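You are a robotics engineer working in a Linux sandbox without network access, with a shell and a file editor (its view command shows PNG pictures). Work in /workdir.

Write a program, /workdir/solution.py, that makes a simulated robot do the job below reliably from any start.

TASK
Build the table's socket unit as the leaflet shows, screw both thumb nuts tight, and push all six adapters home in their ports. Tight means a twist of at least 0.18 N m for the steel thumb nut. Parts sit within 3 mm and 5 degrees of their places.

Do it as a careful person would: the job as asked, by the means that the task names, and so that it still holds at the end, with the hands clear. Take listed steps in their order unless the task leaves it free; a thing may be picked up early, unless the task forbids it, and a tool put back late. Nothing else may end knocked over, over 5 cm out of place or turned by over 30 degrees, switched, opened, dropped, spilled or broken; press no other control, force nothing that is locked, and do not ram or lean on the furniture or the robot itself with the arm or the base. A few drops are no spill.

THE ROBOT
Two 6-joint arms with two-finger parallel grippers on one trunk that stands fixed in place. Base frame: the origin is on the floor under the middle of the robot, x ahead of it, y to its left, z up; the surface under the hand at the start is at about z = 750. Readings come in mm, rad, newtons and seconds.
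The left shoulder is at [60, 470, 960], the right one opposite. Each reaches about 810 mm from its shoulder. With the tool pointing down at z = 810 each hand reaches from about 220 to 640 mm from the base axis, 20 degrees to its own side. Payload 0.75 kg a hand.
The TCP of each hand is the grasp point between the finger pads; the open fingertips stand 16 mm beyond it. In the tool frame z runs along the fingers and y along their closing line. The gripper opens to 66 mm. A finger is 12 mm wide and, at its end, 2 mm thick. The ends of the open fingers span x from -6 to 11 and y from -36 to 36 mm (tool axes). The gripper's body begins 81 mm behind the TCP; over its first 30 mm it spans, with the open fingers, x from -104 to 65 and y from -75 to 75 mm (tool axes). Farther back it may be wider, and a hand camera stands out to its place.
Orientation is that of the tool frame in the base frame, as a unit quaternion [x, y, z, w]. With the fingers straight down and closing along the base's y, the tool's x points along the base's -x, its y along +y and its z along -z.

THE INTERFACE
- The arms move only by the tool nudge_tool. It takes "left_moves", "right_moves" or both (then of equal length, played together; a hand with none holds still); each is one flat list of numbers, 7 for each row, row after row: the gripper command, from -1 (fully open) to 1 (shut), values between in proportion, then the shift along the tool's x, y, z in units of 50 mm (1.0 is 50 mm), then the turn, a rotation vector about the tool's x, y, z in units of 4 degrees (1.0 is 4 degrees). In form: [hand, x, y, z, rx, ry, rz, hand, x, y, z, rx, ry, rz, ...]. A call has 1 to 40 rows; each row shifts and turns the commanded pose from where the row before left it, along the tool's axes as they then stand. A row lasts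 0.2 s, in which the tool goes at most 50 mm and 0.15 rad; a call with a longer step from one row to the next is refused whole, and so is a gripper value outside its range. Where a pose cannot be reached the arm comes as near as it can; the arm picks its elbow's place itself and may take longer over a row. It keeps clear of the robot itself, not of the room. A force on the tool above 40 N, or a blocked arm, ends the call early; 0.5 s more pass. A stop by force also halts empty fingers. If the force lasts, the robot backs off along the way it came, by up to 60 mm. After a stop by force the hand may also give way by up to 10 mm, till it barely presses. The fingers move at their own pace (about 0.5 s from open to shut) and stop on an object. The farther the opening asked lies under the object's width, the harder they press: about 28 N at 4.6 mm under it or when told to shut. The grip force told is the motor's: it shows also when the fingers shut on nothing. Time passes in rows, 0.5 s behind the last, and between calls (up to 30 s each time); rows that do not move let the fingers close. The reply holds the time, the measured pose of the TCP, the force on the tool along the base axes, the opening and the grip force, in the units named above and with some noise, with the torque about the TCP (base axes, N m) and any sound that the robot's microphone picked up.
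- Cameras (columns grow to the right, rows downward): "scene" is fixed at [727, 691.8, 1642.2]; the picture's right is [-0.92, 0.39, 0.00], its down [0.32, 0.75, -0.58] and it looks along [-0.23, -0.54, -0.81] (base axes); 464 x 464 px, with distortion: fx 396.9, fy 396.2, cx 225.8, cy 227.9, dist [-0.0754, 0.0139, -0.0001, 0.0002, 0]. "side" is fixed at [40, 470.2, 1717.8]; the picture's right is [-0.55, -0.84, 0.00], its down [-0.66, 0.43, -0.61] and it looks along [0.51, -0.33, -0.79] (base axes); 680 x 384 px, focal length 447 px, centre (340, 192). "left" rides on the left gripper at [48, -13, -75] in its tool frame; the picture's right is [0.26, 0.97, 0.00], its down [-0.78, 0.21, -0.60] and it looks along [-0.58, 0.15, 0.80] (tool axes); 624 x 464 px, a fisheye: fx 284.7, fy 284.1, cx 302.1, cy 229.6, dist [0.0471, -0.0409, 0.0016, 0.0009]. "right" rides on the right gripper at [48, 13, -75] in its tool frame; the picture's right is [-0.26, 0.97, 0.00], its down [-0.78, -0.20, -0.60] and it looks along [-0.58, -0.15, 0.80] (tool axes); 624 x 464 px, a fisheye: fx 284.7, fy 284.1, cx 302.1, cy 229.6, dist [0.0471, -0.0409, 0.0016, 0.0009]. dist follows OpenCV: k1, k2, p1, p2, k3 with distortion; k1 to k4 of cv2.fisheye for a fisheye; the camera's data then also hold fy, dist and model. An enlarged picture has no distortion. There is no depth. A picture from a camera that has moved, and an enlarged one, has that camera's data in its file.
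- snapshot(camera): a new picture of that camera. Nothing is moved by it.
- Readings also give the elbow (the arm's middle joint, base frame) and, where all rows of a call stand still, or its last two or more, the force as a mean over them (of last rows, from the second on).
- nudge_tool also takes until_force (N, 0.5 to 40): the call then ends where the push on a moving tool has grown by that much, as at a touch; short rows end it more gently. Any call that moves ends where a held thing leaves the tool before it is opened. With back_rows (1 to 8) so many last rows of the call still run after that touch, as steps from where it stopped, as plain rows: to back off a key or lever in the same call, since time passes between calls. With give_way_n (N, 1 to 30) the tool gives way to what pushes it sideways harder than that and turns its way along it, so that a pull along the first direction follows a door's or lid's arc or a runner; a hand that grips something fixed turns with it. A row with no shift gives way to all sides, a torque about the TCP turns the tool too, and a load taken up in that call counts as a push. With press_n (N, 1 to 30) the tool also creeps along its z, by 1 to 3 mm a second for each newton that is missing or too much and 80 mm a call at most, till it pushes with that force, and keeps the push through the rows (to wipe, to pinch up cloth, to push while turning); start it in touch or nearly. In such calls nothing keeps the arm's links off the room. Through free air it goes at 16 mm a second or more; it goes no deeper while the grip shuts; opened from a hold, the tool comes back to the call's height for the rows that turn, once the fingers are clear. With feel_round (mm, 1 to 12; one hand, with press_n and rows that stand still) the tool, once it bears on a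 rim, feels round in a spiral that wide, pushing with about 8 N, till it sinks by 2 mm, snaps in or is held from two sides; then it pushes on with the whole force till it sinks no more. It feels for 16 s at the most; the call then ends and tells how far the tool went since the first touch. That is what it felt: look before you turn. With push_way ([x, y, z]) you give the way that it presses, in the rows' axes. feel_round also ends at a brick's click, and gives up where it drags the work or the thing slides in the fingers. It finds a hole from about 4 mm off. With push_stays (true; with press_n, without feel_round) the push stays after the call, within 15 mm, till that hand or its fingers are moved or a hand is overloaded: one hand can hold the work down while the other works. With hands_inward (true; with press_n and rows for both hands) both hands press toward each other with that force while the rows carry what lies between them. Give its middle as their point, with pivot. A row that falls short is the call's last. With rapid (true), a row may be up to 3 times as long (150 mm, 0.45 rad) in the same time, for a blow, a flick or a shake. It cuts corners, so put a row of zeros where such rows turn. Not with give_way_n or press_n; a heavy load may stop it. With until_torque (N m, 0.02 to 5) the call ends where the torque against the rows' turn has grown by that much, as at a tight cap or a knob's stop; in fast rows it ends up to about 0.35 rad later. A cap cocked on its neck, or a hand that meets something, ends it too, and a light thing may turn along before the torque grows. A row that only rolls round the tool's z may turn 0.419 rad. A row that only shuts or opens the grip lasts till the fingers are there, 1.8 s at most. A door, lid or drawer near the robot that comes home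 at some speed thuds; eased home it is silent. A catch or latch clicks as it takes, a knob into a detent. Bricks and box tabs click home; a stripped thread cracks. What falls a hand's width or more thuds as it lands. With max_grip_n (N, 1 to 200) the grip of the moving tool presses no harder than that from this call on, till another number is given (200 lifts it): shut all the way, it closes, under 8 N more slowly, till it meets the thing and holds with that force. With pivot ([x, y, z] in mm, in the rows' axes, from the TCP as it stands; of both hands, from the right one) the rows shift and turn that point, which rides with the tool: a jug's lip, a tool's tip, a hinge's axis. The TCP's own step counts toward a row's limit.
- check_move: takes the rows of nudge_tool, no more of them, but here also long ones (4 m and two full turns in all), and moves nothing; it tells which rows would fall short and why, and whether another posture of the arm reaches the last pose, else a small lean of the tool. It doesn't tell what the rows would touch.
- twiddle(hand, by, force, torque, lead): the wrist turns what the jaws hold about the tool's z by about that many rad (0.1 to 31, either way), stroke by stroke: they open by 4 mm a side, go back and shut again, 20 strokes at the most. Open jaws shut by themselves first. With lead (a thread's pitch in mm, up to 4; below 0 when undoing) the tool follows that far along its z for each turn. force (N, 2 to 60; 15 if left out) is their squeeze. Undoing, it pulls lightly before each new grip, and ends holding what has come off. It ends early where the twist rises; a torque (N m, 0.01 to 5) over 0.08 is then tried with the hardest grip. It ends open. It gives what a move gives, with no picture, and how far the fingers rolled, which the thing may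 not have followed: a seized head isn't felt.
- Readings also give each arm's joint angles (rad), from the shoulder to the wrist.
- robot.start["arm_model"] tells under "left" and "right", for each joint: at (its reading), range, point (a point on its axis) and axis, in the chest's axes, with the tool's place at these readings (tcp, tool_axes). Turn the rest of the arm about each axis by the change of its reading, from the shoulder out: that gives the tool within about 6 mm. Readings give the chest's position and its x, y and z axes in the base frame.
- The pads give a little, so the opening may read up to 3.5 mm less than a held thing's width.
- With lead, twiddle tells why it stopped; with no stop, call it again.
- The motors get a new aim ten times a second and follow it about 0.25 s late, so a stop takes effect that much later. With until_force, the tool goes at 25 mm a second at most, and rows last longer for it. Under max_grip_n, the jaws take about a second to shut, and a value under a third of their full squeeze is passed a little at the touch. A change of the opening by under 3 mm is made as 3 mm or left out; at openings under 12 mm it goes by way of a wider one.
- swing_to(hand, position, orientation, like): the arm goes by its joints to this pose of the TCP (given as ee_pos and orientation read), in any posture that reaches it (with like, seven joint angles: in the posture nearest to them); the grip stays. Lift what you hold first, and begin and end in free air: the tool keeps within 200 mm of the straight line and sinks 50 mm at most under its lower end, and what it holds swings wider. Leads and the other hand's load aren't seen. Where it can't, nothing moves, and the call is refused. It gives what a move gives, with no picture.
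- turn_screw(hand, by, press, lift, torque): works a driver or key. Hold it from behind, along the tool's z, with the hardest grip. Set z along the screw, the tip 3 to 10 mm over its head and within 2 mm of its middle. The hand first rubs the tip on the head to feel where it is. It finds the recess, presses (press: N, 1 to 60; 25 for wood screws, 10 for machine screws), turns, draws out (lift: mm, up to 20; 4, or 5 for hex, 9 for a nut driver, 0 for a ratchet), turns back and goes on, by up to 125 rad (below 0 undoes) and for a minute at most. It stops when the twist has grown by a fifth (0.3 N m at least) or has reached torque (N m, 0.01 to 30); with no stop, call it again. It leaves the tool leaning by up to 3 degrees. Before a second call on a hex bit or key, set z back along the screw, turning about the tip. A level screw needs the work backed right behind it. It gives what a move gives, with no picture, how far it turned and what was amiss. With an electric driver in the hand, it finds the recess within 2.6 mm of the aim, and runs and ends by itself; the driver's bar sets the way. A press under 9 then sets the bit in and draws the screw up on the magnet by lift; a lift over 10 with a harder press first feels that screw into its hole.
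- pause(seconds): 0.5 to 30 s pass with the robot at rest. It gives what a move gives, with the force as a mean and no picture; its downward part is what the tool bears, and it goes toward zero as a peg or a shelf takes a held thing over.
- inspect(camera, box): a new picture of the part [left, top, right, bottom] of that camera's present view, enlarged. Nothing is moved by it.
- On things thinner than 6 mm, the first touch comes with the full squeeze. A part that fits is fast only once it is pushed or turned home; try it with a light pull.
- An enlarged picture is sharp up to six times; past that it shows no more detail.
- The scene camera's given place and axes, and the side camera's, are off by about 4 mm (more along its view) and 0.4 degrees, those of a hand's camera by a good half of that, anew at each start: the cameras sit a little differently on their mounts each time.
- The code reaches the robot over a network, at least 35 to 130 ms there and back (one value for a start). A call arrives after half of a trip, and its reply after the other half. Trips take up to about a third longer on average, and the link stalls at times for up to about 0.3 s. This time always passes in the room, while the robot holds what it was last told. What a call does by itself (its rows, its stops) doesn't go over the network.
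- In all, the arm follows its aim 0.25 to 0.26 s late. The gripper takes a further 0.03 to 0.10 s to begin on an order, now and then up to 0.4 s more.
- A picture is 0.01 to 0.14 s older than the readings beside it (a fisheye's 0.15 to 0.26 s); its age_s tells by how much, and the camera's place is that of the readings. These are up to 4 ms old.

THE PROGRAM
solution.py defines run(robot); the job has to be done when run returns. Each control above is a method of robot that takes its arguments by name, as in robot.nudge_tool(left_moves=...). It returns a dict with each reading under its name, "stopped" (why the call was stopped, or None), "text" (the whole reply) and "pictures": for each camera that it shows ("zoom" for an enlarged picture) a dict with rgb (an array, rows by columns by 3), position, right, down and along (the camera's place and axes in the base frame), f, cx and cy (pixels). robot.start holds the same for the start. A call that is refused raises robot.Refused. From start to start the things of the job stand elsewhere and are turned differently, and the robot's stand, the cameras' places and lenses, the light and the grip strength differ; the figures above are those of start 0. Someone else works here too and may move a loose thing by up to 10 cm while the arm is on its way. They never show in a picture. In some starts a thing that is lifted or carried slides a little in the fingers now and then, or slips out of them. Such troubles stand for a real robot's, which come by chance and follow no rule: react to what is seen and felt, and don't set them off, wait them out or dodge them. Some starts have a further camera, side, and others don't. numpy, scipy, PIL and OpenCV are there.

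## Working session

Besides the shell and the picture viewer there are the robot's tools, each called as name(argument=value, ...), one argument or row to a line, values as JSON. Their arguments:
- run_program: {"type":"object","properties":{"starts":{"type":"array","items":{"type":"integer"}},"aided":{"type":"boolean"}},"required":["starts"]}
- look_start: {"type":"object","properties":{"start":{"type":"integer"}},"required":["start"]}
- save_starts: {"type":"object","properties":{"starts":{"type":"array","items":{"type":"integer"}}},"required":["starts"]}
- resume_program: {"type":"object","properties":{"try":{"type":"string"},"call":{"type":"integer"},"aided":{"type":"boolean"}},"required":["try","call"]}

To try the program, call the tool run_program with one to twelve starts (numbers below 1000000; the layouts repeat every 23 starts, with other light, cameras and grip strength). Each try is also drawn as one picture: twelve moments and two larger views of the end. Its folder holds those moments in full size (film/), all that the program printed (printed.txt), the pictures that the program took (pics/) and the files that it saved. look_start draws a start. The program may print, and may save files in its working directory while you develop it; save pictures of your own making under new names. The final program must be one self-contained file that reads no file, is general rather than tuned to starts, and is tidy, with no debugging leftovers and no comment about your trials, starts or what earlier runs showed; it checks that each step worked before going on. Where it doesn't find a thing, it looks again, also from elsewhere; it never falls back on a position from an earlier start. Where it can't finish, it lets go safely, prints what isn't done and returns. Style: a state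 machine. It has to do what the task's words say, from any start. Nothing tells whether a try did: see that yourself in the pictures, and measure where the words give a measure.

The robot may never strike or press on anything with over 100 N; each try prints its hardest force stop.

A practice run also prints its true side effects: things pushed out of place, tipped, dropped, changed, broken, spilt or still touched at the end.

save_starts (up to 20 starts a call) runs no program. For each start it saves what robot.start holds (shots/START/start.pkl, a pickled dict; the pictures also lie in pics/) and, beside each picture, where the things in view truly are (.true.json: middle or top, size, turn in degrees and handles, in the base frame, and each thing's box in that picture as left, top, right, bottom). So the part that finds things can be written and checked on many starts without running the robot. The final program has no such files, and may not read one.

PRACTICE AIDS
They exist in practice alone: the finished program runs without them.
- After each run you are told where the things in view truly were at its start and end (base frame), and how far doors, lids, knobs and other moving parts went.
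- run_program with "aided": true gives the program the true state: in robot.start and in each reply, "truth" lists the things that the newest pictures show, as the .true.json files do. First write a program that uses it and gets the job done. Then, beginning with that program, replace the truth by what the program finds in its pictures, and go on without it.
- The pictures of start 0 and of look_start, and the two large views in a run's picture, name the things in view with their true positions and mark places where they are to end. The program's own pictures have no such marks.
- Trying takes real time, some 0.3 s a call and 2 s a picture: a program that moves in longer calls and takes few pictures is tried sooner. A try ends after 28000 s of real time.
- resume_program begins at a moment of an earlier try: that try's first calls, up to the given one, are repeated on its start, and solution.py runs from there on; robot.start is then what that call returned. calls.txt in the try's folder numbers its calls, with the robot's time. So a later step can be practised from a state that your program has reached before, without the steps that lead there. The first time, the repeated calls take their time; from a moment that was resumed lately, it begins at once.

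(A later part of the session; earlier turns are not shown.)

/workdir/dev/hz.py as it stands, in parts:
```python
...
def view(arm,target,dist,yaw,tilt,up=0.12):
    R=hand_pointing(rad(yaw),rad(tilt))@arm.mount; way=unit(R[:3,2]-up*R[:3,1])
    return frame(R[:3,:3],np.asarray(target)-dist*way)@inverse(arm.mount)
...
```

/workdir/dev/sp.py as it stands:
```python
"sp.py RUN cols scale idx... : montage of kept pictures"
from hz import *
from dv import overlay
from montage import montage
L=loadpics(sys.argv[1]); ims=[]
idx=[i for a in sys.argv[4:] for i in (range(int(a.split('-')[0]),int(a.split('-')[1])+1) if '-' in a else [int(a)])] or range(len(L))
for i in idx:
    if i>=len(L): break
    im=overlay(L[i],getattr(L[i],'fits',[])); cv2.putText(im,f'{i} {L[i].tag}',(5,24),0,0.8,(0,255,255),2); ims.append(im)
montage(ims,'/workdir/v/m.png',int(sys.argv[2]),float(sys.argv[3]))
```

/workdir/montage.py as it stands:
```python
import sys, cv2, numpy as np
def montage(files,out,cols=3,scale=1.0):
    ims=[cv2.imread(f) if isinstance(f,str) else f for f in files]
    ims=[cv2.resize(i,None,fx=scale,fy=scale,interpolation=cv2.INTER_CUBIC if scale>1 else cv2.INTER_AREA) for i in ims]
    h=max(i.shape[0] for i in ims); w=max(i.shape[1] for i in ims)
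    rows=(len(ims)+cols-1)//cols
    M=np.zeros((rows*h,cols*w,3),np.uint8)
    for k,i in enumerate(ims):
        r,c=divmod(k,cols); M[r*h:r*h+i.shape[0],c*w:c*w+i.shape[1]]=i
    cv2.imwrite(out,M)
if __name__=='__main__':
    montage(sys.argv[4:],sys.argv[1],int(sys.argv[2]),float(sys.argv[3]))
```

```bash
cd /workdir; python3 dev/lg.py 023_start17 '+\] (TAKE|INSERT|TIGHT|LAY|FIND|RECO)|TROUB' | cut -c1-70 | tail -32; grep -n "INSERT grey" runs/023_start*/log.txt | cut -c1-70
```

```text
303.5 [188] TAKE yellow module left w27 25L>25L to [318 1]
320 [198] LAY_DOWN yellow module left w27 25L>25L to [318 1]
335.1 [205] TAKE yellow module right w45 15L>15L to [513 -74]
351.7 [215] INSERT yellow module right w45 15L>15L to [513 -74]
383.6 [235] TAKE orange module left w27 10L>10L to [320 -2]
399.7 [245] LAY_DOWN orange module left w27 10L>10L to [320 -2]
412.8 [252] TAKE orange module right w45 10L>10L to [513 -105]
429.4 [262] INSERT orange module right w45 10L>10L to [513 -105]
454.6 [282] TAKE grey hood left w9 35H~18>30H to [270 -100]
475.4 [292] LAY_DOWN grey hood left w9 30H>30H to [270 -100]
490 [299] TAKE grey hood left w59 25L>25L to [512 6]
505.8 [308] INSERT grey hood left w59 25L>25L to [512 6]
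530.5 [328] TAKE right nut right w26 0L>0L to [514 -137]
549.1 [338] INSERT right nut right w26 0L>0L to [514 -137]
582.8 [359] TIGHTEN right nut
594.4 [367] TAKE left nut left w26 30H>30H to [511 149]
616.1 [377] INSERT left nut left w26 29H>29H to [511 149]
646.2 [397] TIGHTEN left nut
794.4 [447] TAKE white plug right w42 30H>30H to [310 -18]
816.8 [457] LAY_DOWN white plug right w42 90H>29H to [310 -18]
837.9 [465] TAKE white plug left w36 40H>50L to [512 76]
856.6 [475] INSERT white plug left w36 50L>50L to [512 76]
911.6 [506] TAKE red plug left w36 55L>35H to [512 27]
926.5 [515] INSERT red plug left w36 34H>34H to [512 27]
967.8 [541] TAKE blue plug right w9 30H>30H to [513 -12]
986.4 [551] INSERT blue plug right w9 30H>30H to [513 -12]
1096.7 [603] TAKE green plug right w11 20H>20H to [513 -43]
1108.1 [612] INSERT green plug right w11 19H>19H to [513 -43]
1136.5 [634] TAKE yellow plug right w17 15H>15H to [513 -74]
1147.8 [643] INSERT yellow plug right w17 16H>15H to [513 -74]
1175.3 [665] TAKE orange plug right w12 10H>10H to [513 -105]
1186 [674] INSERT orange plug right w12 10H>10H to [513 -105]
runs/023_start0/log.txt:196: 471.3 [304] INSERT grey hood left w59 21L
runs/023_start15/log.txt:221: 593.3 [343] INSERT grey hood right w59 2
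runs/023_start17/log.txt:198: 505.8 [308] INSERT grey hood left w59 25
```

```bash
cd /workdir && python3 dev/lg.py 023_start17 505 795 -crept | awk '!/stroke|shut 2/ || ++k<14 || /^7[789]/'
```

```text
== 023_start17
505.8 #68 load sup 0.90 n 328 change [-0.4 0.2 -0.1] r[0.4 -0.3 -0.1] w 58.6 T[271 -106 797] y-91 t1
505.8 [308] INSERT grey hood left w59 25L>25L to [512 6]
511.9 #69 load sup 0.94 n 328 change [-0.1 -0.1 0.1] r[-0.0 0.0 0.0] w 58.6 T[513 -1 818] y-90 t1
511.9 #70 housing None
511.9 seat rel [0.4 -2.2 35.7] r[-0.1 0.4 -0.1]
519.4 press 3 rel [-1.6 -1 14.4] r[-0.2 0.2 -0.2] F [-10 8 3]
521.3 press 4 rel [-1.5 -0.8 3.7] r[-0.2 0.1 -0.1] F [8 -7 3]
523.2 press 4 rel [-1.1 -0.9 0] r[-0.4 -0.0 -0.0] F [9 -6 10]
525 press 4 rel [-1 -0.9 0] r[-0.4 -0.1 -0.0] F [5 -3 10]
525 #71 load sup 0.90 n 133 change [0.3 -0.2 -0.2] r[-0.0 0.1 -0.0] w 58.6 T[514 1 783] y-90 t1
525 #72 housing None
525 seat rel [-1.4 -1.1 0] r[-0.4 -0.0 -0.0]
530.5 [327] CHECK grey hood
530.5 #73 grey hood sup 0.85 n 236 moved [-0.3 1.6 0.1] [-0.2 0.6 0.2] T[515 1 783] y-90 t0
530.5 [328] TAKE right nut right w26 0L>0L to [514 -137]
540.4 #74 right nut sup 0.66 n 87 moved [2.6 5.3 3.3] [-0.3 0.2 -3.2] T[420 -340 766] y-90 t0
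546.2 shut 24.6 33.3
549.1 #75 load sup 0.60 n 75 change [0.6 1.1 0.4] r[-0.2 0 0.0] w 24.6 T[418 -339 810] y-90 t0
549.1 [338] INSERT right nut right w26 0L>0L to [514 -137]
558.9 #76 load sup 0.66 n 75 change [0.1 0 0] r[0.2 0.2 0] w 24.6 T[515 -139 828] y94 t1
558.9 #77 housing [0.3 0.2 0] r[0.0 -0.0 -0.0]
558.9 seat rel [0.5 0 30.4] r[-0.3 0.1 0.2]
566 press 3 rel [4.1 -1.1 17.7] r[-0.6 -0.5 -0.1] F [-1 0 9]
572.6 ! went [-1.1 3.4 -6] | stop: it sank and bears again or is held from two sides; the
572.6 feel rel [8.1 0 11.8] r[-1.1 -1.0 1.2] F [0 2 10]
575.4 press 4 rel [8.6 0.9 11] r[-0.8 -0.9 0.8] F [-10 -5 7]
577.2 press 4 rel [8.9 1.3 10.7] r[-0.8 -0.9 0.9] F [2 4 9]
577.2 #78 load sup 0.38 n 68 change [-0.9 0.3 2.6] r[-0.0 1 -0.0] w 24.1 T[514 -130 812] y107 t40
577.2 #79 housing [0.2 0.3 -0.1] r[0.0 -0.0 0.0]
577.2 seat rel [8.8 1.4 10.8] r[-0.7 -0.9 0.9]
582.8 [358] CHECK right nut
582.8 #80 right nut sup 0.33 n 87 moved [-4.3 5.7 -0.5] [0.7 0.4 -9.5] T[513 -129 809] y110 t42
582.8 [359] TIGHTEN right nut
586.2 #81 housing [0.2 0.1 0] r[0.0 0 0.0]
591.5 shut 15.8 32.6
594.4 [367] TAKE left nut left w26 30H>30H to [511 149]
606.9 #82 left nut sup 0.74 n 78 moved [-2.3 4.1 -1.2] [0.3 0.6 -9] T[413 -66 758] y113 t0
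613 shut 24.6 32.9
616.1 #83 load sup 0.67 n 60 change [0.4 0.2 -2.7] r[-0.0 0.3 0.1] w 24.6 T[411 -65 796] y114 t2
616.1 [377] INSERT left nut left w26 29H>29H to [511 149]
629.8 #84 load sup 0.67 n 61 change [0 0 -0.2] r[0.1 -0.6 0.0] w 24.6 T[516 142 831] y70 t1
629.8 #85 housing [-0.1 -1 -0.2] r[-0.0 0.0 -0.1]
629.8 seat rel [0.7 0 29.6] r[0.1 -0.6 -0.0]
637 press 3 rel [-0.2 0.9 11.7] r[0.1 0.1 0.0] F [-6 2 4]
638.8 press 4 rel [-0.5 0.6 5.8] r[-0.0 0.1 -0.2] F [3 -1 6]
640.7 press 4 rel [-0.6 0.3 5.7] r[-0.3 0.4 -0.1] F [2 1 12]
640.7 #86 load sup 0.72 n 59 change [-0.2 0.3 1] r[0.1 -1.9 0.0] w 24.4 T[515 142 807] y72 t0
640.7 #87 housing [0 -1.1 0.5] r[-0.1 -0.0 -0.0]
640.7 seat rel [-0.5 0.2 4.1] r[0.3 -1.3 -0.2]
646.2 [396] CHECK left nut
646.2 #88 left nut sup 0.71 n 81 moved [-0.3 -0.6 -1.9] [0.6 -0.1 12.7] T[515 142 807] y72 t0
646.2 [397] TIGHTEN left nut
649.4 #89 housing [0.1 0.2 0] r[0.0 -0.0 -0.0]
654.6 shut 24.8 33
664.7 stroke 43 q5 -2.7 tool [511.1 147.7 814] M [-0.0 -0.1 0.0] F [-13 7 3]
677.7 shut 24.4 32.6
687.7 stroke 43 q5 -2.7 tool [509.5 148.6 815.1] M [0.0 0.2 0.1] F [0 0 9]
700.4 shut 24.8 32.7
710.4 stroke 43 q5 -2.7 tool [510.9 149.7 815.5] M [-0.1 -0.2 0.0] F [-8 6 -3]
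723.2 shut 24.8 33.5
733.1 stroke 43 q5 -2.7 tool [512.4 149.2 817.1] M [-0.0 -0.3 0.0] F [-13 9 3]
746 shut 24.8 32.7
756 stroke 43 q5 -2.7 tool [509.7 149.6 817.5] M [-0.1 0.1 0.0] F [-3 2 0]
768.8 shut 24.4 32.9
778.7 stroke 43 q5 -2.7 tool [510 149.1 814.5] M [-0.1 -0.1 0.1] F [1 0 -7]
791.6 shut 0 25
794.4 [447] TAKE white plug right w42 30H>30H to [310 -18]
```

```bash
cd /workdir && python3 dev/lg.py 023_start0 471 900 -crept -load '-shut 24' | head -75
```

```text
== 023_start0
471.3 [304] INSERT grey hood left w59 21L>21L to [506 54]
477.2 #70 housing None
477.2 seat rel [-0.3 -0.8 35] r[-0.7 0 -0.1]
483.4 press 3 rel [0.4 1.6 21.4] r[0.6 -0.1 -0.5] F [6 -3 9]
486.9 ! went [-2.1 0.4 -21.5] | stop: it sank and bears again or is held from two sides; the c
486.9 feel rel [0.3 -1.2 0.4] r[-0.2 -0.7 -0.1] F [2 0 7]
489.5 press 4 rel [-0.1 -1.3 0.1] r[-0.1 -0.3 -0.0] F [-2 3 9]
489.5 #72 housing [0.1 -0.7 0.1] r[-0.0 -0.0 -0.1]
489.5 seat rel [-0.3 -0.2 0] r[0.3 0.1 0.1]
494.7 [323] CHECK grey hood
494.7 #73 grey hood sup 0.94 n 262 moved [-1.3 1.1 -0.8] [0.2 -0.3 0] T[514 49 783] y-90 t0
494.7 [324] TAKE right nut right w26 10H>10H to [506 -89]
502.2 #74 right nut sup 0.71 n 74 moved [-5.7 3.7 -0.5] [0.4 0 5.7] T[420 -290 766] y-90 t0
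510.6 [334] INSERT right nut right w26 19H>19H to [506 -89]
517.1 #77 housing [0 -0.1 0] r[-0.0 0 0]
517.1 seat rel [2.3 0.7 28.5] r[-1.2 1.3 0.0]
524 press 3 rel [-0.4 -0.4 15.3] r[-0.1 0.1 0.0] F [-1 -1 9]
530.7 ! went [-0.6 -2.8 -10.7] | stop: it sank and bears again or is held from two sides; th
530.7 feel rel [1.2 1.8 4.7] r[-0.3 0.5 -0.2] F [0 0 10]
533.3 press 4 rel [1.2 1.2 3.4] r[-0.1 -0.0 0.2] F [-14 -11 11]
535.1 press 4 rel [1.1 1.2 3.4] r[-0.1 -0.0 0.2] F [-11 -9 12]
535.1 #79 housing [-0.1 -0.2 0] r[-0.0 0.0 -0.0]
535.1 seat rel [0.5 1.1 5] r[2 -1.5 0.7]
540.4 [354] CHECK right nut
540.4 #80 right nut sup 0.76 n 72 moved [0.9 0.2 -0.6] [0.3 0.3 -4.4] T[515 -92 807] y-147 t0
540.4 [355] TIGHTEN right nut
548.8 #81 housing [0 0.4 -0.2] r[0.0 -0.0 -0.0]
557.8 stroke 16 q5 0.1 tool [506.3 -88.5 817.3] M [-0.0 0.0 0.0] F [-7 -6 6]
568.3 stroke 16 q5 0.1 tool [503.1 -88.8 814.8] M [0.1 -0.4 0.0] F [-23 -21 -4]
579.1 stroke 16 q5 0.1 tool [504.8 -89.7 815.5] M [0.0 -0.1 0.0] F [-23 -19 -3]
589.9 stroke 16 q5 0.1 tool [507.5 -88.2 820.4] M [-0.2 0.4 0.0] F [12 10 14]
600.5 stroke 16 q5 0.1 tool [503.7 -89.3 813.3] M [-0.2 0.2 0.0] F [15 12 -4]
611.1 stroke 16 q5 0.1 tool [505 -90.7 816.1] M [-0.2 0.3 0.0] F [3 3 0]
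621.3 stroke 16 q5 0.1 tool [508.6 -88.8 819.9] M [-0.2 0.2 0.0] F [17 16 10]
632.1 stroke 16 q5 0.1 tool [502.7 -89.1 812.4] M [-0.0 0.2 0.0] F [2 2 -9]
638.7 shut 0 21.7
641.5 [403] TAKE left nut right w26 0L>0L to [320 0]
653.5 #82 left nut sup 0.64 n 88 moved [-5.6 2.7 -1.9] [0.7 0.3 -12.4] T[456 -369 758] y175 t0
661.7 [412] LAY_DOWN left nut right w26 1L>1L to [320 0]
674.2 press 4 at [319 0 749] F [-2 -2 13]
679.4 [419] TAKE left nut left w26 0L>0L to [506 197]
689.1 #84 left nut sup 0.71 n 87 moved [1.8 2.3 -3.3] [0.2 -1.2 2.9] T[329 -3 758] y11 t0
696.9 [429] INSERT left nut left w26 0H>0H to [506 197]
703.1 #87 housing [0.3 0.7 0] r[0.0 -0.0 0.0]
703.1 seat rel [-0.2 -1 31.8] r[0.4 1.2 -0.0]
710.1 press 3 rel [0.1 -0.6 15.5] r[-0.0 -0.2 0.3] F [6 -4 11]
715 ! went [1.5 -2 -11.3] | stop: it sank and bears again or is held from two sides; the c
715 feel rel [2 0.5 4.1] r[-0.3 -0.0 0.0] F [-2 1 10]
717.6 press 4 rel [2 0.6 3.8] r[-0.0 -0.3 0.2] F [6 -5 9]
717.6 #89 housing [0.3 0.5 -0.2] r[0.0 -0.0 0.0]
717.6 seat rel [2.2 0.8 4.1] r[0.1 -0.6 0.2]
722.9 [448] CHECK left nut
722.9 #90 left nut sup 0.70 n 88 moved [0.4 -1.9 -0.9] [0 0 12.4] T[516 191 807] y-77 t0
722.9 [449] TIGHTEN left nut
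730 #91 housing [0 0.8 -0.1] r[0.1 0.0 -0.0]
745.2 stroke 43 q5 -2.8 tool [505.5 196.1 815.8] M [-0.3 -0.1 0.1] F [-12 6 6]
769.1 stroke 43 q5 -2.8 tool [506.4 196.5 817] M [-0.1 -0.1 0.0] F [-5 2 9]
792 stroke 43 q5 -2.8 tool [503.6 197.1 817] M [-0.0 -0.0 0.0] F [1 0 -1]
814.3 stroke 43 q5 -2.8 tool [503.3 197 813.1] M [0.0 -0.0 0.0] F [7 -6 -8]
827.1 shut 23.8 27.9
839.8 stroke 43 q5 -2.8 tool [510.4 195.7 816.8] M [-0.1 -0.2 0.0] F [3 -3 2]
862.7 stroke 43 q5 -2.8 tool [504.7 197 815] M [0.3 0.3 -0.0] F [1 -3 10]
887.2 stroke 43 q5 -2.8 tool [505.4 197.7 815.6] M [-0.0 0.3 0.0] F [10 -5 0]
```

```bash
cd /workdir && python3 dev/lg.py 023_start15 593 3000 -crept -load '-shut 24' | awk '!/stroke/ || ++k%4==0' | head -110
```

```text
== 023_start15
593.3 [343] INSERT grey hood right w59 20H>20H to [510 -49]
603.6 #75 housing [0.1 0 0] r[0 -0.0 0.0]
603.6 seat rel [-0.6 -0.5 35.7] r[-0.6 -0.0 0.1]
610.3 press 3 rel [0.1 0 18.8] r[0.1 0.1 -0.1] F [-4 -3 4]
628.7 ! went [0 0.6 -0.6]
628.7 feel rel [-1.7 0.8 -0.1] r[1.5 2.8 0.3] F [2 1 10]
631.3 press 4 rel [-0.2 0.3 0] r[0.4 0.3 0.1] F [-12 -10 5]
631.3 #77 housing [0 0.1 0] r[0.0 -0.0 0.0]
631.3 seat rel [-0.7 0 0.6] r[-0.6 0.1 -0.1]
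636.5 [362] CHECK grey hood
636.5 #78 grey hood sup 0.90 n 384 moved [-1.2 -7.7 0.0] [0.5 0.3 -0.1] T[514 -51 783] y-90 t0
636.5 [363] TAKE right nut right w26 0L>0L to [510 -192]
642.3 #79 right nut sup 0.71 n 87 moved [-5.9 1.1 2.8] [-0.6 -0.4 -10.1] T[420 -390 766] y-90 t0
650.2 [372] INSERT right nut right w26 1L>1L to [510 -192]
659.4 #82 housing [-0.4 -0.3 0.1] r[-0.0 0.0 0.0]
659.4 seat rel [-0.7 -1.3 31.1] r[-0.2 -1.8 -0.1]
666.8 press 3 rel [0.7 -0.3 19] r[-0.2 -0.2 0.0] F [-8 -6 12]
675.7 ! went [-0.5 -3 -11.7] | stop: it sank and bears again or is held from two sides; th
675.7 feel rel [-2.3 0.3 7.4] r[-0.6 -0.7 0.7] F [1 1 10]
678.2 press 4 rel [-2.3 0.3 7.2] r[-0.0 -0.2 0.2] F [-11 -9 10]
678.2 #84 housing [-0.3 -0.5 -0.1] r[-0.0 0.0 0.0]
678.2 seat rel [-2.8 0.2 9.2] r[-0.5 0.0 0.2]
683.3 [391] CHECK right nut
683.3 #85 right nut sup 0.71 n 85 moved [-1.4 -1.9 3.9] [1.3 0.2 7.3] T[515 -192 807] y104 t0
683.3 [392] TIGHTEN right nut
687.5 #86 housing [0.5 -1.9 -0.1] r[-0.1 -0.0 0.2]
770 stroke 43 q5 2.8 tool [510 -192.7 816.5] M [-0.0 0.1 0.0] F [0 1 6]
837.3 ! nudge_tool stop: the torque grew by the amount asked; the commanded pose is now the measured one
841.5 [445] TAKE left nut right w26 10H>10H to [320 0]
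851.1 #87 left nut sup 0.71 n 80 moved [-5.5 -0.6 -2.5] [-0.2 -0.5 -6.3] T[665 -379 758] y0 t0
859.2 [454] LAY_DOWN left nut right w26 7H>7H to [320 0]
867.8 press 4 at [319 -2 749] F [-5 -9 13]
872.7 [461] TAKE left nut left w26 10H>10H to [511 94]
882.5 #89 left nut sup 0.68 n 77 moved [-2.7 -2.5 -3.0] [-0.8 -0.3 -10.5] T[321 -6 758] y4 t0
890.4 [471] INSERT left nut left w26 10H>10H to [511 94]
895.3 #92 housing [0.4 -1.9 0.8] r[-0.2 -0.1 -0.2]
895.3 seat rel [0.8 0 30.2] r[1.1 -1.0 0.6]
902.4 press 3 rel [1.1 1 14.7] r[-0.1 -0.1 -0.0] F [4 -3 8]
905.5 ! went [-0.5 -1.5 -10.9] | stop: it sank and bears again or is held from two sides; the
905.5 feel rel [-0.1 0.1 3.9] r[0.2 -0.0 -0.2] F [-3 2 8]
908.1 press 4 rel [0.3 -0.2 3.8] r[-0.1 0.0 -0.1] F [-2 1 10]
908.1 #94 housing [-0.1 -1 -0.1] r[-0.1 0.0 -0.1]
908.1 seat rel [0.1 -0.9 4.7] r[0.9 0.0 -0.2]
913.1 [490] CHECK left nut
913.1 #95 left nut sup 0.63 n 75 moved [0.5 -1.1 -0.8] [0.2 -0.1 1] T[515 91 807] y45 t0
913.1 [491] TIGHTEN left nut
915.3 #96 housing [0.4 -0.2 0.1] r[0 -0.0 -0.1]
930.4 stroke 43 q5 -2.8 tool [509.9 92.8 816.6] M [0.3 0.2 -0.0] F [15 -14 10]
987.7 shut 23.2 29.4
1022.1 stroke 43 q5 -2.8 tool [510.3 93.9 817.1] M [-0.1 -0.4 0.0] F [-14 11 2]
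1088 ! nudge_tool stop: the held thing left the tool; the commanded pose is now the measured one
1092.4 [551] TAKE white plug right w36 40H>50L to [511 22]
1102.6 #97 white plug sup 0.85 n 178 moved [-4.6 1.9 -0.2] [-0.3 0.3 0] T[420 -212 761] y-96 t90
1107.8 shut 34.9 29.8
1110.7 [561] INSERT white plug right w36 52L>52L to [511 22]
1119.7 #100 housing None
1119.7 seat rel [0 0.9 31.5] r[-1.4 0.0 0.1]
1126.9 press 3 rel [-1.1 -0.8 17.9] r[-0.4 0.1 0.0] F [-5 -10 8]
1128.7 press 6 rel [-0.7 -1.1 17.8] r[-0.5 0.1 -0.0] F [-5 -11 11]
1130.5 press 9 rel [-0.4 -1.5 17.8] r[-0.5 0.3 0.1] F [-8 -13 15]
1147.4 ! went [0.8 2.4 0.1]
1147.4 feel rel [1.9 -1.6 18] r[0.0 0.4 -0.7] F [0 0 11]
1150.8 #102 housing None
1150.8 seat rel [-1.1 0.4 32.3] r[-0.3 -0.0 -0.0]
1157.8 press 3 rel [0.3 0.4 17.8] r[-0.6 0.3 0.5] F [5 11 9]
1159.6 press 6 rel [0.3 0.4 17.8] r[-0.5 0.1 0.1] F [-4 -6 13]
1161.4 press 9 rel [0.3 0.3 17.7] r[-0.6 0.0 0.2] F [3 9 14]
1178.2 ! went [1.3 2.1 0.4]
1178.2 feel rel [1.3 -0.3 18.1] r[0.5 1.7 -1.0] F [0 1 11]
1181.5 #104 housing None
1181.5 seat rel [-0.4 0.2 32] r[0.1 0.3 0.4]
1188.3 press 3 rel [-0.5 0.8 18] r[-0.4 0.4 0.0] F [4 9 9]
1190.1 press 6 rel [-0.5 0.7 17.8] r[-0.5 0.2 0.0] F [4 10 12]
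1191.9 press 9 rel [-0.4 0.7 17.8] r[-0.6 0.2 0.0] F [3 8 16]
1208.7 ! went [-2.3 -2.3 -0.1]
1208.7 feel rel [-2.9 3.4 17.6] r[0.2 0.6 1.2] F [1 2 11]
1212 #106 housing None
1212 seat rel [0.1 0.6 31.8] r[-0.1 -0.3 0.0]
1218.8 press 3 rel [0.2 -0.4 18.1] r[-0.2 0.1 0.0] F [-5 -7 8]
1220.6 press 6 rel [0.2 -0.2 17.9] r[-0.5 0.0 0] F [-4 -7 11]
1222.4 press 9 rel [0 -0.2 17.9] r[-0.5 -0.2 -0.0] F [-1 -2 13]
1239.2 ! went [0.8 2.8 0.2]
1239.2 feel rel [2.2 -0.5 18.2] r[0.2 0.7 -0.9] F [0 0 11]
1242.4 #108 housing None
1242.4 seat rel [-0.4 0.4 31.2] r[0.2 -0.1 0.0]
1249.2 press 3 rel [0.4 -0.9 17.9] r[-0.5 0.3 0.2] F [3 8 8]
1251 press 6 rel [0.3 -0.9 17.9] r[-0.7 0.1 0.1] F [-1 -1 11]
1252.7 press 9 rel [0.5 -0.9 17.8] r[-0.7 0.0 0.1] F [3 8 14]
1269.5 ! went [0.5 2.1 0.3]
1269.5 feel rel [1.6 -0.7 18.1] r[0.2 1.4 -0.3] F [0 1 11]
1272.7 #110 housing None
1272.7 seat rel [-2 0.9 30.4] r[0.0 0.2 -0.2]
1278.9 press 3 rel [1 -1.2 18] r[-0.3 -0.3 -0.1] F [-7 -14 8]
1280.7 press 6 rel [1.2 -1.3 17.9] r[-0.6 -0.0 0.2] F [2 7 12]
1282.4 press 9 rel [1 -1.2 17.8] r[-0.7 -0.3 -0.0] F [-3 -5 14]
1299.2 ! went [1.1 2.3 0.3]
1299.2 feel rel [2.4 -1.5 18] r[0.3 1.3 -1.0] F [0 0 11]
1299.2 TROUBLE the white plug doesn't go in
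1299.2 [639] RECOVER white plug
1301.4 [641] INSERT white plug right w36 51L>51L to [511 22]
1304.5 #112 housing None
1304.5 seat rel [0 -0.4 30.9] r[-0.1 -0.1 -0.1]
1311.1 press 3 rel [0.3 -1.5 18] r[-0.6 -0.1 0.1] F [1 5 7]
1312.8 press 6 rel [0.4 -1.4 17.9] r[-0.7 -0.0 0.2] F [2 6 11]
1314.6 press 9 rel [0.4 -1.4 17.8] r[-0.6 -0.2 -0.0] F [7 13 12]
1331.4 ! went [-1.2 -0.7 0.1]
1331.4 feel rel [-0.7 -0.2 17.9] r[-0.2 0.4 -0.4] F [0 1 11]
1334.7 #114 housing None
1334.7 seat rel [1.3 -0.2 36.1] r[-0.5 -0.1 0.0]
```

```bash
cd /workdir
cd dev && python3 sp.py 023_start17 3 0.7 74 76 78 82 84 88
```

```text
(no output)
```

View /workdir/v/m.png

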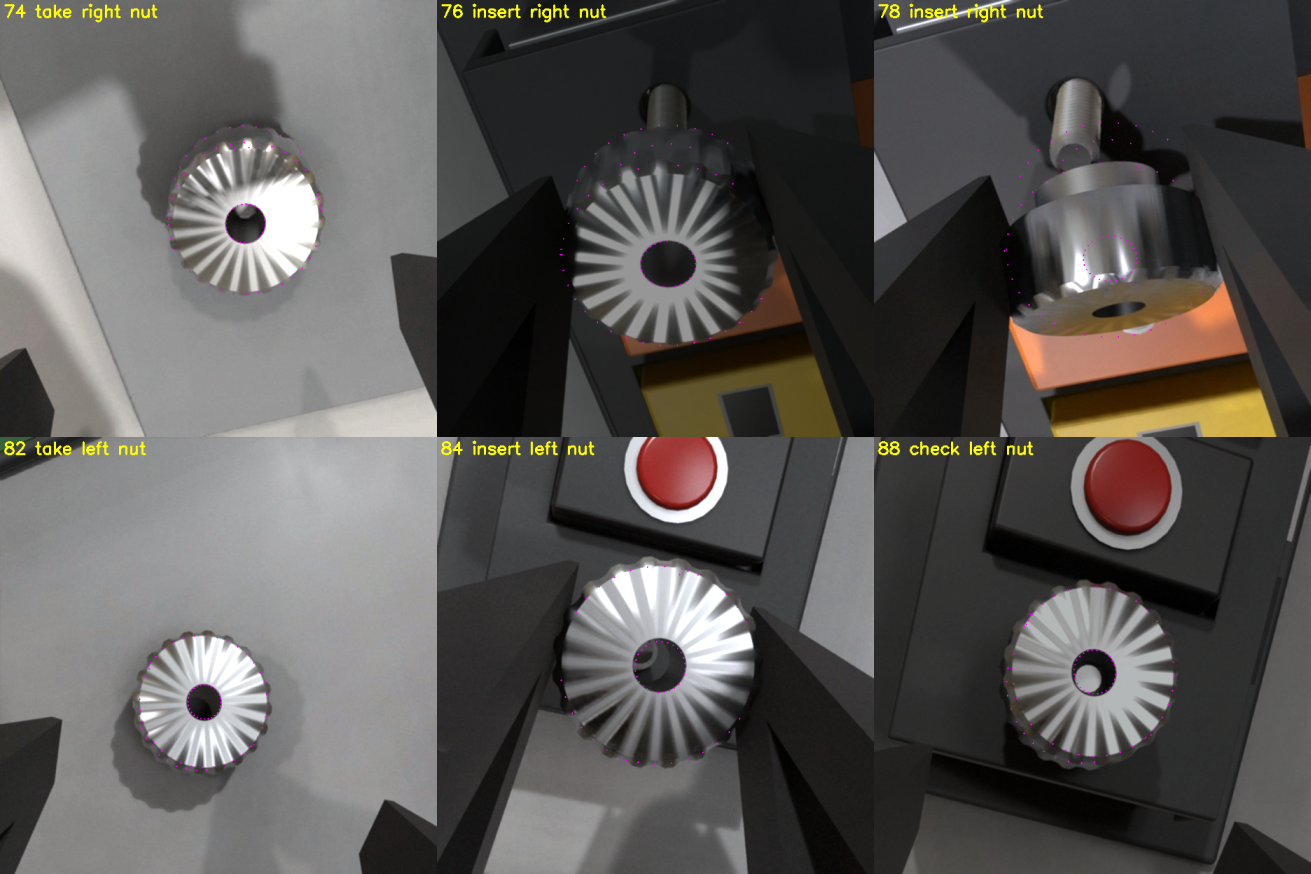

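```bash
cd /workdir && python3 dev/lg.py 023_start17 794 1300 -crept  -shut -CHECK | sed 's/ F \[.*//' | awk '!/^10[0-6]/ || /press 9|feel|seat|went|load/'
```

```text
== 023_start17
794.4 [447] TAKE white plug right w42 30H>30H to [310 -18]
808.2 #90 white plug sup 0.87 n 214 moved [2.2 7.9 -0.0] [-0.3 0.5 0.7] T[711 -355 761] y-134 t90
816.8 #91 load sup 0.90 n 142 change [0.3 0.9 0] r[-0.2 0.9 1.1] w 40.7 T[707 -355 798] y-135 t89
816.8 [457] LAY_DOWN white plug right w42 90H>29H to [310 -18]
832.9 press 4 at [309 -17 760]
837.9 [465] TAKE white plug left w36 40H>50L to [512 76]
847.9 #92 white plug sup 0.86 n 177 moved [-0.1 4.0 0.7] [0.2 -0.2 0.4] T[318 -7 761] y150 t90
856.6 #93 load sup 0.81 n 172 change [1.2 0.2 0.1] r[-0.9 -0.0 -0.4] w 34.9 T[315 -6 800] y150 t90
856.6 [475] INSERT white plug left w36 50L>50L to [512 76]
864.7 #94 load sup 0.82 n 171 change [-0.1 0.1 0.5] r[-0.0 0.6 0.0] w 34.9 T[516 71 844] y89 t1
864.7 #95 housing None
864.7 seat rel [0.2 -0.8 31.9] r[0.7 -0.1 0.1]
871.5 press 3 rel [-1.3 -0.5 18.3] r[-0.5 -0.2 -0.4]
873.3 press 6 rel [-1.4 -0.3 18.2] r[-0.5 -0.0 -0.3]
875.2 press 9 rel [-1.5 -0.4 18.1] r[-0.5 -0.0 -0.3]
886.8 ! went [-1.4 3.2 -5.4] | stop: it sank and bears again or is held from two sides; the co
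886.8 feel rel [2.4 1.3 13.1] r[0.1 -0.5 0.5]
889.5 press 10 rel [1.5 0 12] r[-0.3 -0.3 0.1]
891.4 press 10 rel [1.5 0 12] r[-0.3 -0.3 0.1]
893.2 press 15 rel [1.2 -0.3 11.6] r[-0.6 -0.0 0.0]
895 press 20 rel [1.4 -0.4 10.7] r[-0.5 0.2 0.1]
896.9 press 20 rel [1.4 -0.4 10.6] r[-0.6 0.2 0.1]
898.7 press 25 rel [1.3 -0.2 10] r[-0.3 0.1 0.0]
900.6 press 30 rel [1.2 0.2 8.6] r[-0.3 0.2 0.0]
902.4 press 30 rel [1.5 1 7.7] r[-0.2 0.2 0.0]
904.3 ! nudge_tool heard: snap
904.3 press 30 rel [2 4.8 -6.7] r[0.6 -0.2 -0.0]
906.1 press 30 rel [1.9 4.6 -6.9] r[0.4 -0.0 0]
906.1 #96 load sup 0.91 n 103 change [-3.6 0 -4.5] r[-2.3 -1.7 -1.7] w 34.9 T[510 73 811] y89 t0
906.1 #97 housing None
906.1 seat rel [2.1 5.1 -1.2] r[-1.2 -0.2 2.9]
911.6 #98 white plug sup 0.93 n 168 moved [-5.0 2.1 0.1] [-0.3 -0.4 -0.4] T[510 73 811] y90 t0
911.6 [506] TAKE red plug left w36 55L>35H to [512 27]
918.3 #99 red plug sup 0.93 n 145 moved [-1.5 3.9 0.2] [-0.4 0.3 0] T[372 -157 761] y-178 t90
926.5 #100 load sup 0.94 n 61 change [-1.8 0.2 -0.3] r[0 0.0 0.2] w 34.9 T[372 -157 798] y-179 t90
926.5 [515] INSERT red plug left w36 34H>34H to [512 27]
934.8 #101 load sup 0.92 n 61 change [-0.1 0 0.4] r[0.1 0.0 0.1] w 34.9 T[514 26 837] y90 t2
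934.8 #102 housing None
934.8 seat rel [3.8 1 25.5] r[0.3 -0.9 -0.0]
942.4 press 3 rel [-1.8 -1.7 18.5] r[-0.6 0.3 -0.2]
944.3 press 6 rel [-1.7 -1.6 18.5] r[-0.6 0.4 -0.0]
946.1 press 9 rel [-1.7 -1.5 18.4] r[-0.8 0.5 -0.0]
952.3 ! went [-4.5 3.6 -13.4] | stop: it sank and bears again or is held from two sides; the c
952.3 feel rel [2.9 4 5.6] r[0.5 -0.3 0.7]
955 press 10 rel [1.1 1.7 3.5] r[0.0 -0.1 0.4]
956.9 press 10 rel [1 1.5 3.3] r[-0.0 -0.1 0.3]
958.7 press 15 rel [0.6 0.7 3] r[-0.2 -0.2 0.2]
960.5 press 20 rel [0.3 0.8 1.6] r[-0.2 -0.0 0.0]
962.4 ! nudge_tool heard: snap
962.4 press 25 rel [1.1 2 -3.6] r[0.1 -0.2 0.1]
962.4 #103 load sup 0.92 n 62 change [1.1 0.1 -2.3] r[0.1 0.7 -0.4] w 34.9 T[512 24 812] y91 t1
962.4 #104 housing None
962.4 seat rel [1 1.9 -1.1] r[-0.5 -0.1 0.6]
967.8 #105 red plug sup 0.86 n 142 moved [-3.7 1.8 0.4] [0.3 0.4 1.3] T[511 24 812] y91 t0
967.8 [541] TAKE blue plug right w9 30H>30H to [513 -12]
978.1 #106 blue plug sup 0.73 n 57 moved [0.5 5.0 -0.3] [-0.2 -0.1 0.6] T[499 -255 790] y-90 t0
986.4 #107 load sup 0.83 n 24 change [0.1 0.6 -0.3] r[0.0 -0.1 0.1] w 7.8 T[498 -256 829] y-90 t1
986.4 [551] INSERT blue plug right w9 30H>30H to [513 -12]
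992.7 #108 load sup 0.78 n 24 change [-0.1 0 0.1] r[0.0 0.0 0] w 7.8 T[515 -18 841] y-90 t0
992.7 #109 housing None
992.7 seat rel [0.2 0.7 24.1] r[0.0 0.1 -0.0]
999.8 press 3 rel [0.4 0.6 8] r[-0.1 0.5 -0.4]
1003.5 press 9 rel [0.2 1.2 8] r[-0.2 0.6 -0.3]
1020.3 ! went [1.1 0.8 -2]
1020.3 feel rel [-0.8 1.2 6.1] r[-2.4 0.1 2.5]
1023.9 #110 load sup 0.68 n 26 change [2.3 0.1 1] r[-0.8 -1.7 0.8] w 7.8 T[517 -19 839] y-91 t10
1023.9 seat rel [-0.8 2.5 21.7] r[0.0 -2 -1.9]
1034.3 press 9 rel [1.1 -0.4 7] r[-0.2 0.3 -0.2]
1051.3 ! went [0.7 0.3 -0.6]
1051.3 feel rel [0.6 0.1 6.4] r[-0.3 0.3 1.0]
1055 #112 load sup 0.46 n 27 change [0.9 0 0.1] r[0.0 -1.1 -0.0] w 7.8 T[514 -20 845] y-89 t11
1055 seat rel [-1 -0.2 26.9] r[0.1 -0.7 0.1]
1066.4 press 9 rel [1 1.5 7.1] r[-0.2 0.2 -0.7]
1081.1 ! went [-0.6 -1.3 -5.7] | stop: it sank and bears again or is held from two sides; the
1081.1 feel rel [2.2 1 1.4] r[-0.4 0.2 -3.1]
1083.8 press 10 rel [0.8 -0.3 -0.4] r[0.1 0.2 -0.0]
1085.7 press 15 rel [-0.9 -1.4 -3.4] r[-0.0 0.1 0.2]
1087.5 press 20 rel [-1.5 -2 -4.8] r[-0.0 -0.0 0.2]
1089.4 press 25 rel [-1.3 -2.8 -5.7] r[-0.1 -0.0 0.4]
1091.2 press 30 rel [-1.3 -3.1 -7.1] r[-0.1 -0.3 0.5]
1091.2 #114 load sup 0.28 n 25 change [-0.8 0.2 -0.1] r[0.2 -0.2 -0.0] w 8 T[511 -20 817] y-89 t43
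1091.2 #115 housing None
1091.2 seat rel [-1.3 -3.1 -7.1] r[-0.1 -0.3 0.5]
1096.7 #116 blue plug sup 0.31 n 41 moved [-4.9 5.7 -4.1] [0 0.6 2.4] T[512 -18 817] y-89 t46
1096.7 [603] TAKE green plug right w11 20H>20H to [513 -43]
1099.9 #117 green plug sup 0.62 n 52 moved [1.0 5.4 -1.1] [-0.4 0.5 0.3] T[554 -345 795] y-90 t0
1108.1 #118 load sup 0.64 n 36 change [0.3 0.6 -1.1] r[-0.4 0.8 0.1] w 9.9 T[552 -346 840] y-90 t0
1108.1 [612] INSERT green plug right w11 19H>19H to [513 -43]
1114.7 #119 load sup 0.66 n 36 change [0 0 0] r[0.0 -0.0 0.1] w 9.9 T[514 -48 843] y-90 t0
1114.7 #120 housing None
1114.7 seat rel [-0.2 -0.8 22] r[0.1 0.0 -0.0]
1122 press 3 rel [-1.4 -1.6 6] r[-0.2 0.3 0.2]
1123.8 press 6 rel [-1.5 -1.5 4.5] r[-0.3 0.4 0.0]
1125.6 press 10 rel [-1.4 -1.5 3.8] r[-0.3 0.5 0.1]
1127.5 press 15 rel [-1.2 -1.3 1.4] r[-0.1 0.4 0.2]
1129.3 press 15 rel [-0.9 -1.5 1] r[-0.2 0.4 0.0]
1131.1 ! nudge_tool heard: snap
1131.1 press 20 rel [-0.8 -1.3 -1] r[-0.2 0.3 0.1]
1131.1 #121 load sup 0.60 n 36 change [0.2 0.1 -0.1] r[-0.1 0.5 0.1] w 9.9 T[513 -48 820] y-90 t0
1131.1 #122 housing None
1131.1 seat rel [-1.2 -1.1 -0.8] r[-0.1 0.8 -0.0]
1136.5 #123 green plug sup 0.82 n 50 moved [-5.7 2.0 -2.0] [1.1 3.2 0.1] T[513 -47 821] y-90 t0
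1136.5 [634] TAKE yellow plug right w17 15H>15H to [513 -74]
1139.5 #124 yellow plug sup 0.91 n 54 moved [1.3 6.5 1.0] [0.5 -0.1 0.3] T[604 -345 788] y-90 t0
1147.8 #125 load sup 0.89 n 64 change [-0.6 0.6 0.4] r[-0.9 -0.2 -0.2] w 16 T[602 -344 832] y-90 t1
1147.8 [643] INSERT yellow plug right w17 16H>15H to [513 -74]
1153.5 #126 load sup 0.85 n 64 change [0.1 0.1 -0.3] r[0.0 0.0 -0.0] w 16 T[513 -79 839] y-90 t0
1153.5 #127 housing None
1153.5 seat rel [-0.1 -0.7 25.3] r[0.0 -0.1 -0.0]
1160.5 press 3 rel [-0.3 0 12.9] r[0.3 0.2 0.3]
1162.4 press 6 rel [-0.5 0.2 12.8] r[0.1 0.2 0.3]
1164.2 press 9 rel [-1.6 -1.4 6.5] r[0.1 0.1 0.4]
1166.1 press 10 rel [-2 -1.1 3.6] r[-0.1 0.1 0.3]
1167.9 ! nudge_tool heard: snap
1167.9 press 10 rel [-2.2 -1.3 -0.2] r[-0.1 0.1 0.3]
1169.8 press 10 rel [-2.2 -1.2 -0.2] r[0 0.2 0.3]
1169.8 #128 load sup 0.71 n 65 change [1 0 0.6] r[0.0 4.1 -0.1] w 15.8 T[513 -77 814] y-90 t1
1169.8 #129 housing [0.1 -2.5 0.1] r[-0.3 0.0 0.4]
1169.8 seat rel [-4.6 1.2 -0.6] r[0.3 4.3 0]
1175.3 #130 yellow plug sup 0.43 n 45 moved [-4.3 4.1 -1.0] [-0.3 0.3 0.9] T[513 -77 814] y-90 t1
1175.3 [665] TAKE orange plug right w12 10H>10H to [513 -105]
1177.7 #131 orange plug sup 0.94 n 47 moved [-0.5 5.4 -0.8] [0 -0.4 -0.3] T[553 -255 786] y-91 t0
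1186 #132 load sup 0.88 n 38 change [0.3 0.9 -0.5] r[-0.8 0.3 -0.2] w 10.9 T[551 -255 830] y-91 t1
1186 [674] INSERT orange plug right w12 10H>10H to [513 -105]
1191.2 #133 load sup 0.84 n 38 change [0.1 0.1 -0.2] r[0.0 0.0 -0.0] w 10.7 T[512 -109 840] y-90 t0
1191.2 #134 housing [-1 -2 0.4] r[-0.2 0.1 0.4]
1191.2 seat rel [-0.5 0.5 28.8] r[0.4 0.2 -0.2]
1198.5 press 3 rel [1.3 0.8 13.3] r[0.1 0.0 -0.1]
1200.4 press 6 rel [1.4 1.1 13.2] r[0.1 0.0 0.3]
1202.2 press 9 rel [1.3 1.2 13.1] r[0.0 -0.0 -0.0]
1209.4 ! went [1.2 4.4 -7.6] | stop: it sank and bears again or is held from two sides; the c
1209.4 feel rel [-3 2 5.4] r[-0.5 -0.7 -0.4]
1212.1 press 10 rel [-2.1 2.4 3.2] r[0.3 0.3 0.2]
1213.9 press 10 rel [-2.1 2.4 3.1] r[0.3 0.3 0.2]
1215.8 ! nudge_tool heard: snap
1215.8 press 15 rel [-1.6 1.7 -1.2] r[0.4 0.3 0.1]
1217.6 press 15 rel [-1.5 1.7 -1.2] r[0.5 0.4 0.0]
1217.6 #135 load sup 0.81 n 30 change [0.1 0 0] r[-0.0 -1.3 0.1] w 10.7 T[513 -108 811] y-89 t2
1217.6 #136 housing [0.1 -1.2 -0.2] r[-0.1 -0.0 0.4]
1217.6 seat rel [-2.3 1.4 -0.8] r[0.4 -0.7 -0.0]
1223.1 #137 orange plug sup 0.38 n 59 moved [-1.3 0.0 3.1] [0.1 0.7 3.2] T[513 -108 811] y-89 t1
1223.1 [699] FINISH
1227.8 [701] stop end
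real 1209 s
```

```bash
cd /workdir/dev
python3 sp.py 023_start17 4 0.6 94 95 101 106 108 110 119 120 126 133 130 137
```

```text
(no output)
```

View /workdir/v/m.png

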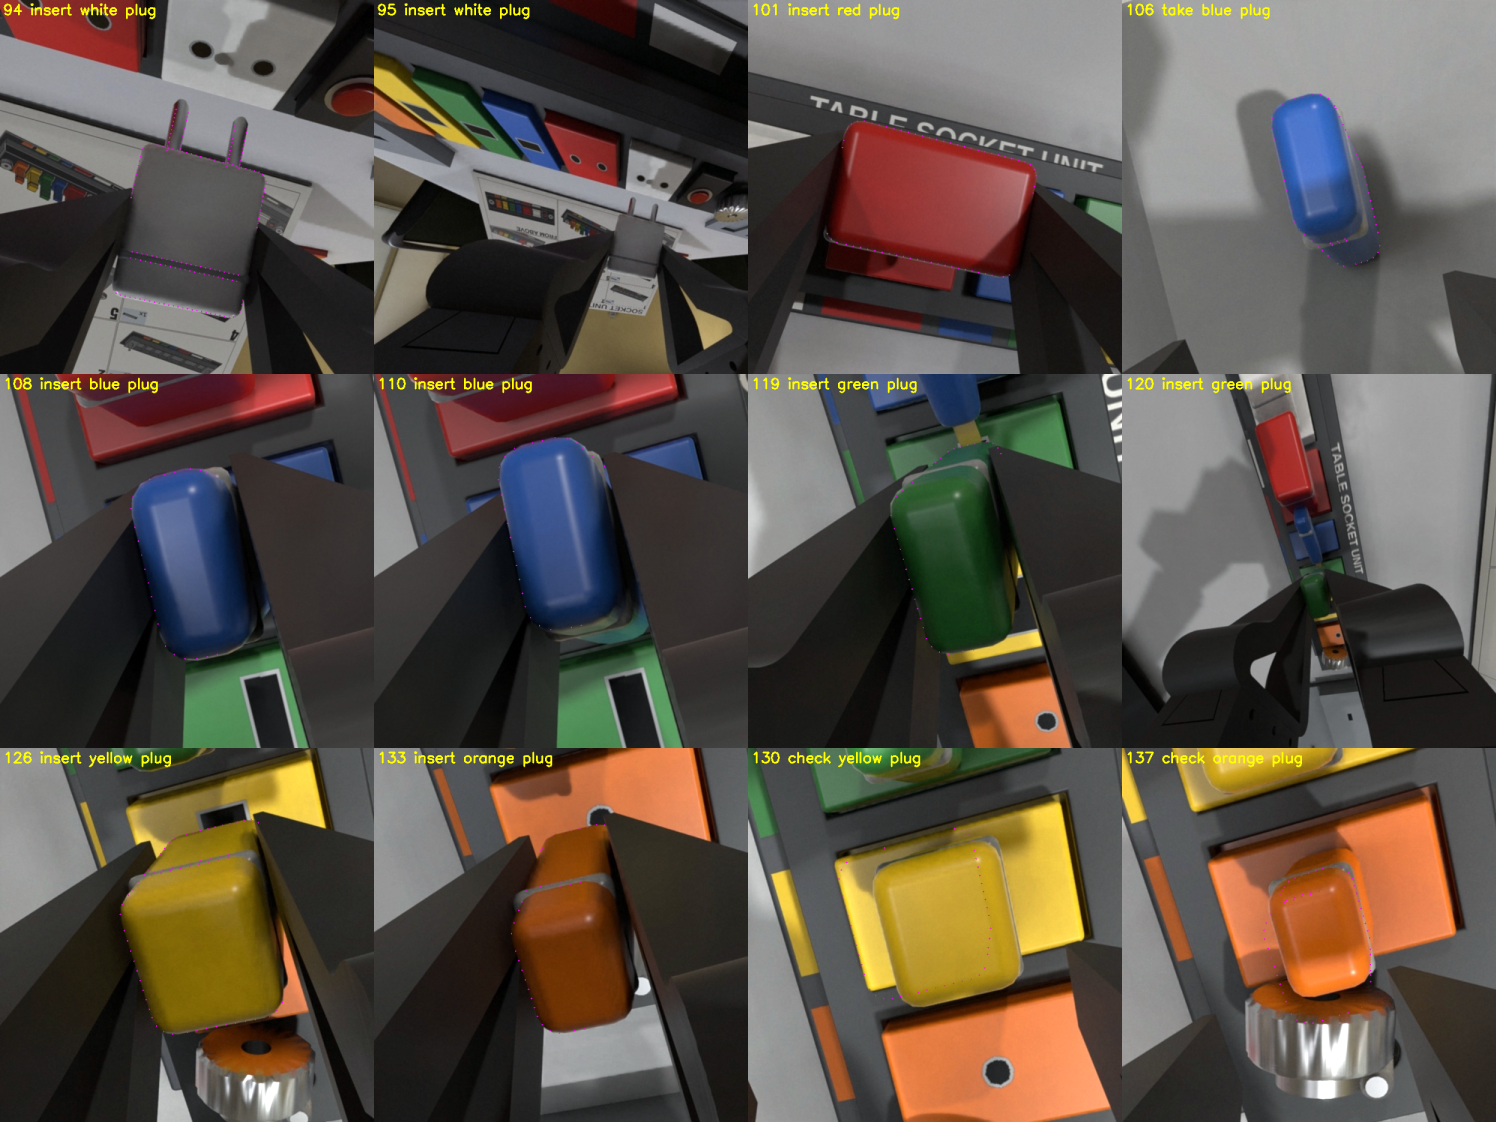

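```bash
cd /workdir && python3 dev/lg.py 023_start5 380 470 -RECOV | tail -32; python3 dev/lg.py 023_start 0 450 '+TROUB|feel' | cut -c1-70
```

```text
389.3 [249] INSERT orange module right w45 10L>10L to [520 -114]
395.6 crept [-2.7 -3.7 -4.6] [-0.7 1 0] at [517 -118 784]
395.6 #59 load sup 0.87 n 116 change [0.1 0 -0.2] r[-0.1 -0.0 -0.0] w 44.2 T[513 -113 804] y-90 t1
395.6 #60 housing [0.1 -0.1 0.1] r[0 0.0 0.0]
395.6 seat rel [4.1 -3.3 25.6] r[-1.1 -0.6 0.1]
397.2 crept [-0.3 -0.9 -4.2] [-0.3 -0.1 -0.3] rel [1 -0.3 21.9] r[0.1 -0.2 -0.3]
398 crept [-1.5 0.5 -0.3] [0.1 0.1 0.1] rel [-0.6 -1.5 22.8] r[-0.1 0.1 0.1]
399 crept [2.1 1 3.8] [0.2 -0.5 0] rel [-1.1 2.4 23.9] r[0.5 0.1 -0.0]
400.6 crept [1.3 1.2 3.4] [0.2 -0.5 -0.1] rel [-1.3 1.6 19.5] r[0.5 0.1 -0.0]
402.4 press 3 rel [-1.2 1.6 18.6] r[0.3 0.3 -0.1] F [7 4 10]
408.3 ! went [-2.3 -2.5 -17.6] | stop: it sank and bears again or is held from two sides; th
408.3 feel rel [0.7 -0.9 0.8] r[-0.0 0.8 0.0] F [2 1 9]
410.9 press 4 rel [0.6 -0.7 0.8] r[-0.3 0.3 -0.2] F [-14 -11 8]
410.9 #61 load sup 0.84 n 78 change [-0.1 0 0] r[0.0 -0.0 0.2] w 44.2 T[515 -110 779] y-90 t1
410.9 #62 housing [0 -0.1 0] r[0 -0.0 0.0]
410.9 seat rel [0.6 -0.8 0.9] r[-0.3 0.4 -0.5]
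416.1 [268] CHECK orange module
416.1 #63 orange module sup 0.83 n 102 moved [0.0 0.0 0.8] [0.1 0.2 0.4] T[515 -110 779] y-90 t0
416.1 [269] TAKE grey hood left w9 35H~18>30H to [295 -100]
427.9 #64 grey hood sup 0.75 n 500 moved [9.7 -5.1 -0.3] [-0.2 0.1 0] T[621 30 760] y-89 t0
427.9 TROUBLE the grey hood needs another grasp
429.6 TROUBLE no way was found to handle the grey hood
434.5 TROUBLE no way was found to handle the grey hood
434.5 TROUBLE no way was found to handle the grey hood
434.5 TROUBLE no way was found to handle the grey hood
434.5 TROUBLE no way was found to handle the grey hood
434.5 TROUBLE no way was found to handle the grey hood
434.5 TROUBLE no way was found to handle the grey hood
434.5 [274] GIVE_UP grey hood
434.5 [274] FINISH grey hood
468.1 [276] stop end
real 380 s
== 023_start0
350 feel rel [0 0.3 1] r[0.0 -0.3 0.1] F [1 -1 9]
== 023_start15
95.2 feel rel [0.8 0.7 1.2] r[-0.6 0.8 0.0] F [2 -1 9]
213.9 TROUBLE the blue module isn't where it was
275.7 feel rel [-0.9 1.3 1.1] r[1.4 1.3 -0.5] F [2 1 10]
356 feel rel [1.8 0.7 0.7] r[0.2 -0.7 -0.0] F [-2 -2 10]
== 023_start17
183.1 feel rel [-0.8 0.9 0.7] r[0.0 -0.6 0.2] F [4 -2 9]
295.4 feel rel [-2.3 0.6 1.7] r[-0.8 -1.3 -0.0] F [3 2 10]
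375.4 feel rel [-2.7 0.5 2.8] r[-1.4 -1.0 0.1] F [2 1 10]
== 023_start5
273.4 TROUBLE the yellow module needs another grasp
337.1 feel rel [1 -0.7 1.4] r[-0.0 0.6 0.1] F [-1 -1 10]
408.3 feel rel [0.7 -0.9 0.8] r[-0.0 0.8 0.0] F [2 1 9]
427.9 TROUBLE the grey hood needs another grasp
429.6 TROUBLE no way was found to handle the grey hood
434.5 TROUBLE no way was found to handle the grey hood
434.5 TROUBLE no way was found to handle the grey hood
434.5 TROUBLE no way was found to handle the grey hood
434.5 TROUBLE no way was found to handle the grey hood
434.5 TROUBLE no way was found to handle the grey hood
434.5 TROUBLE no way was found to handle the grey hood
```

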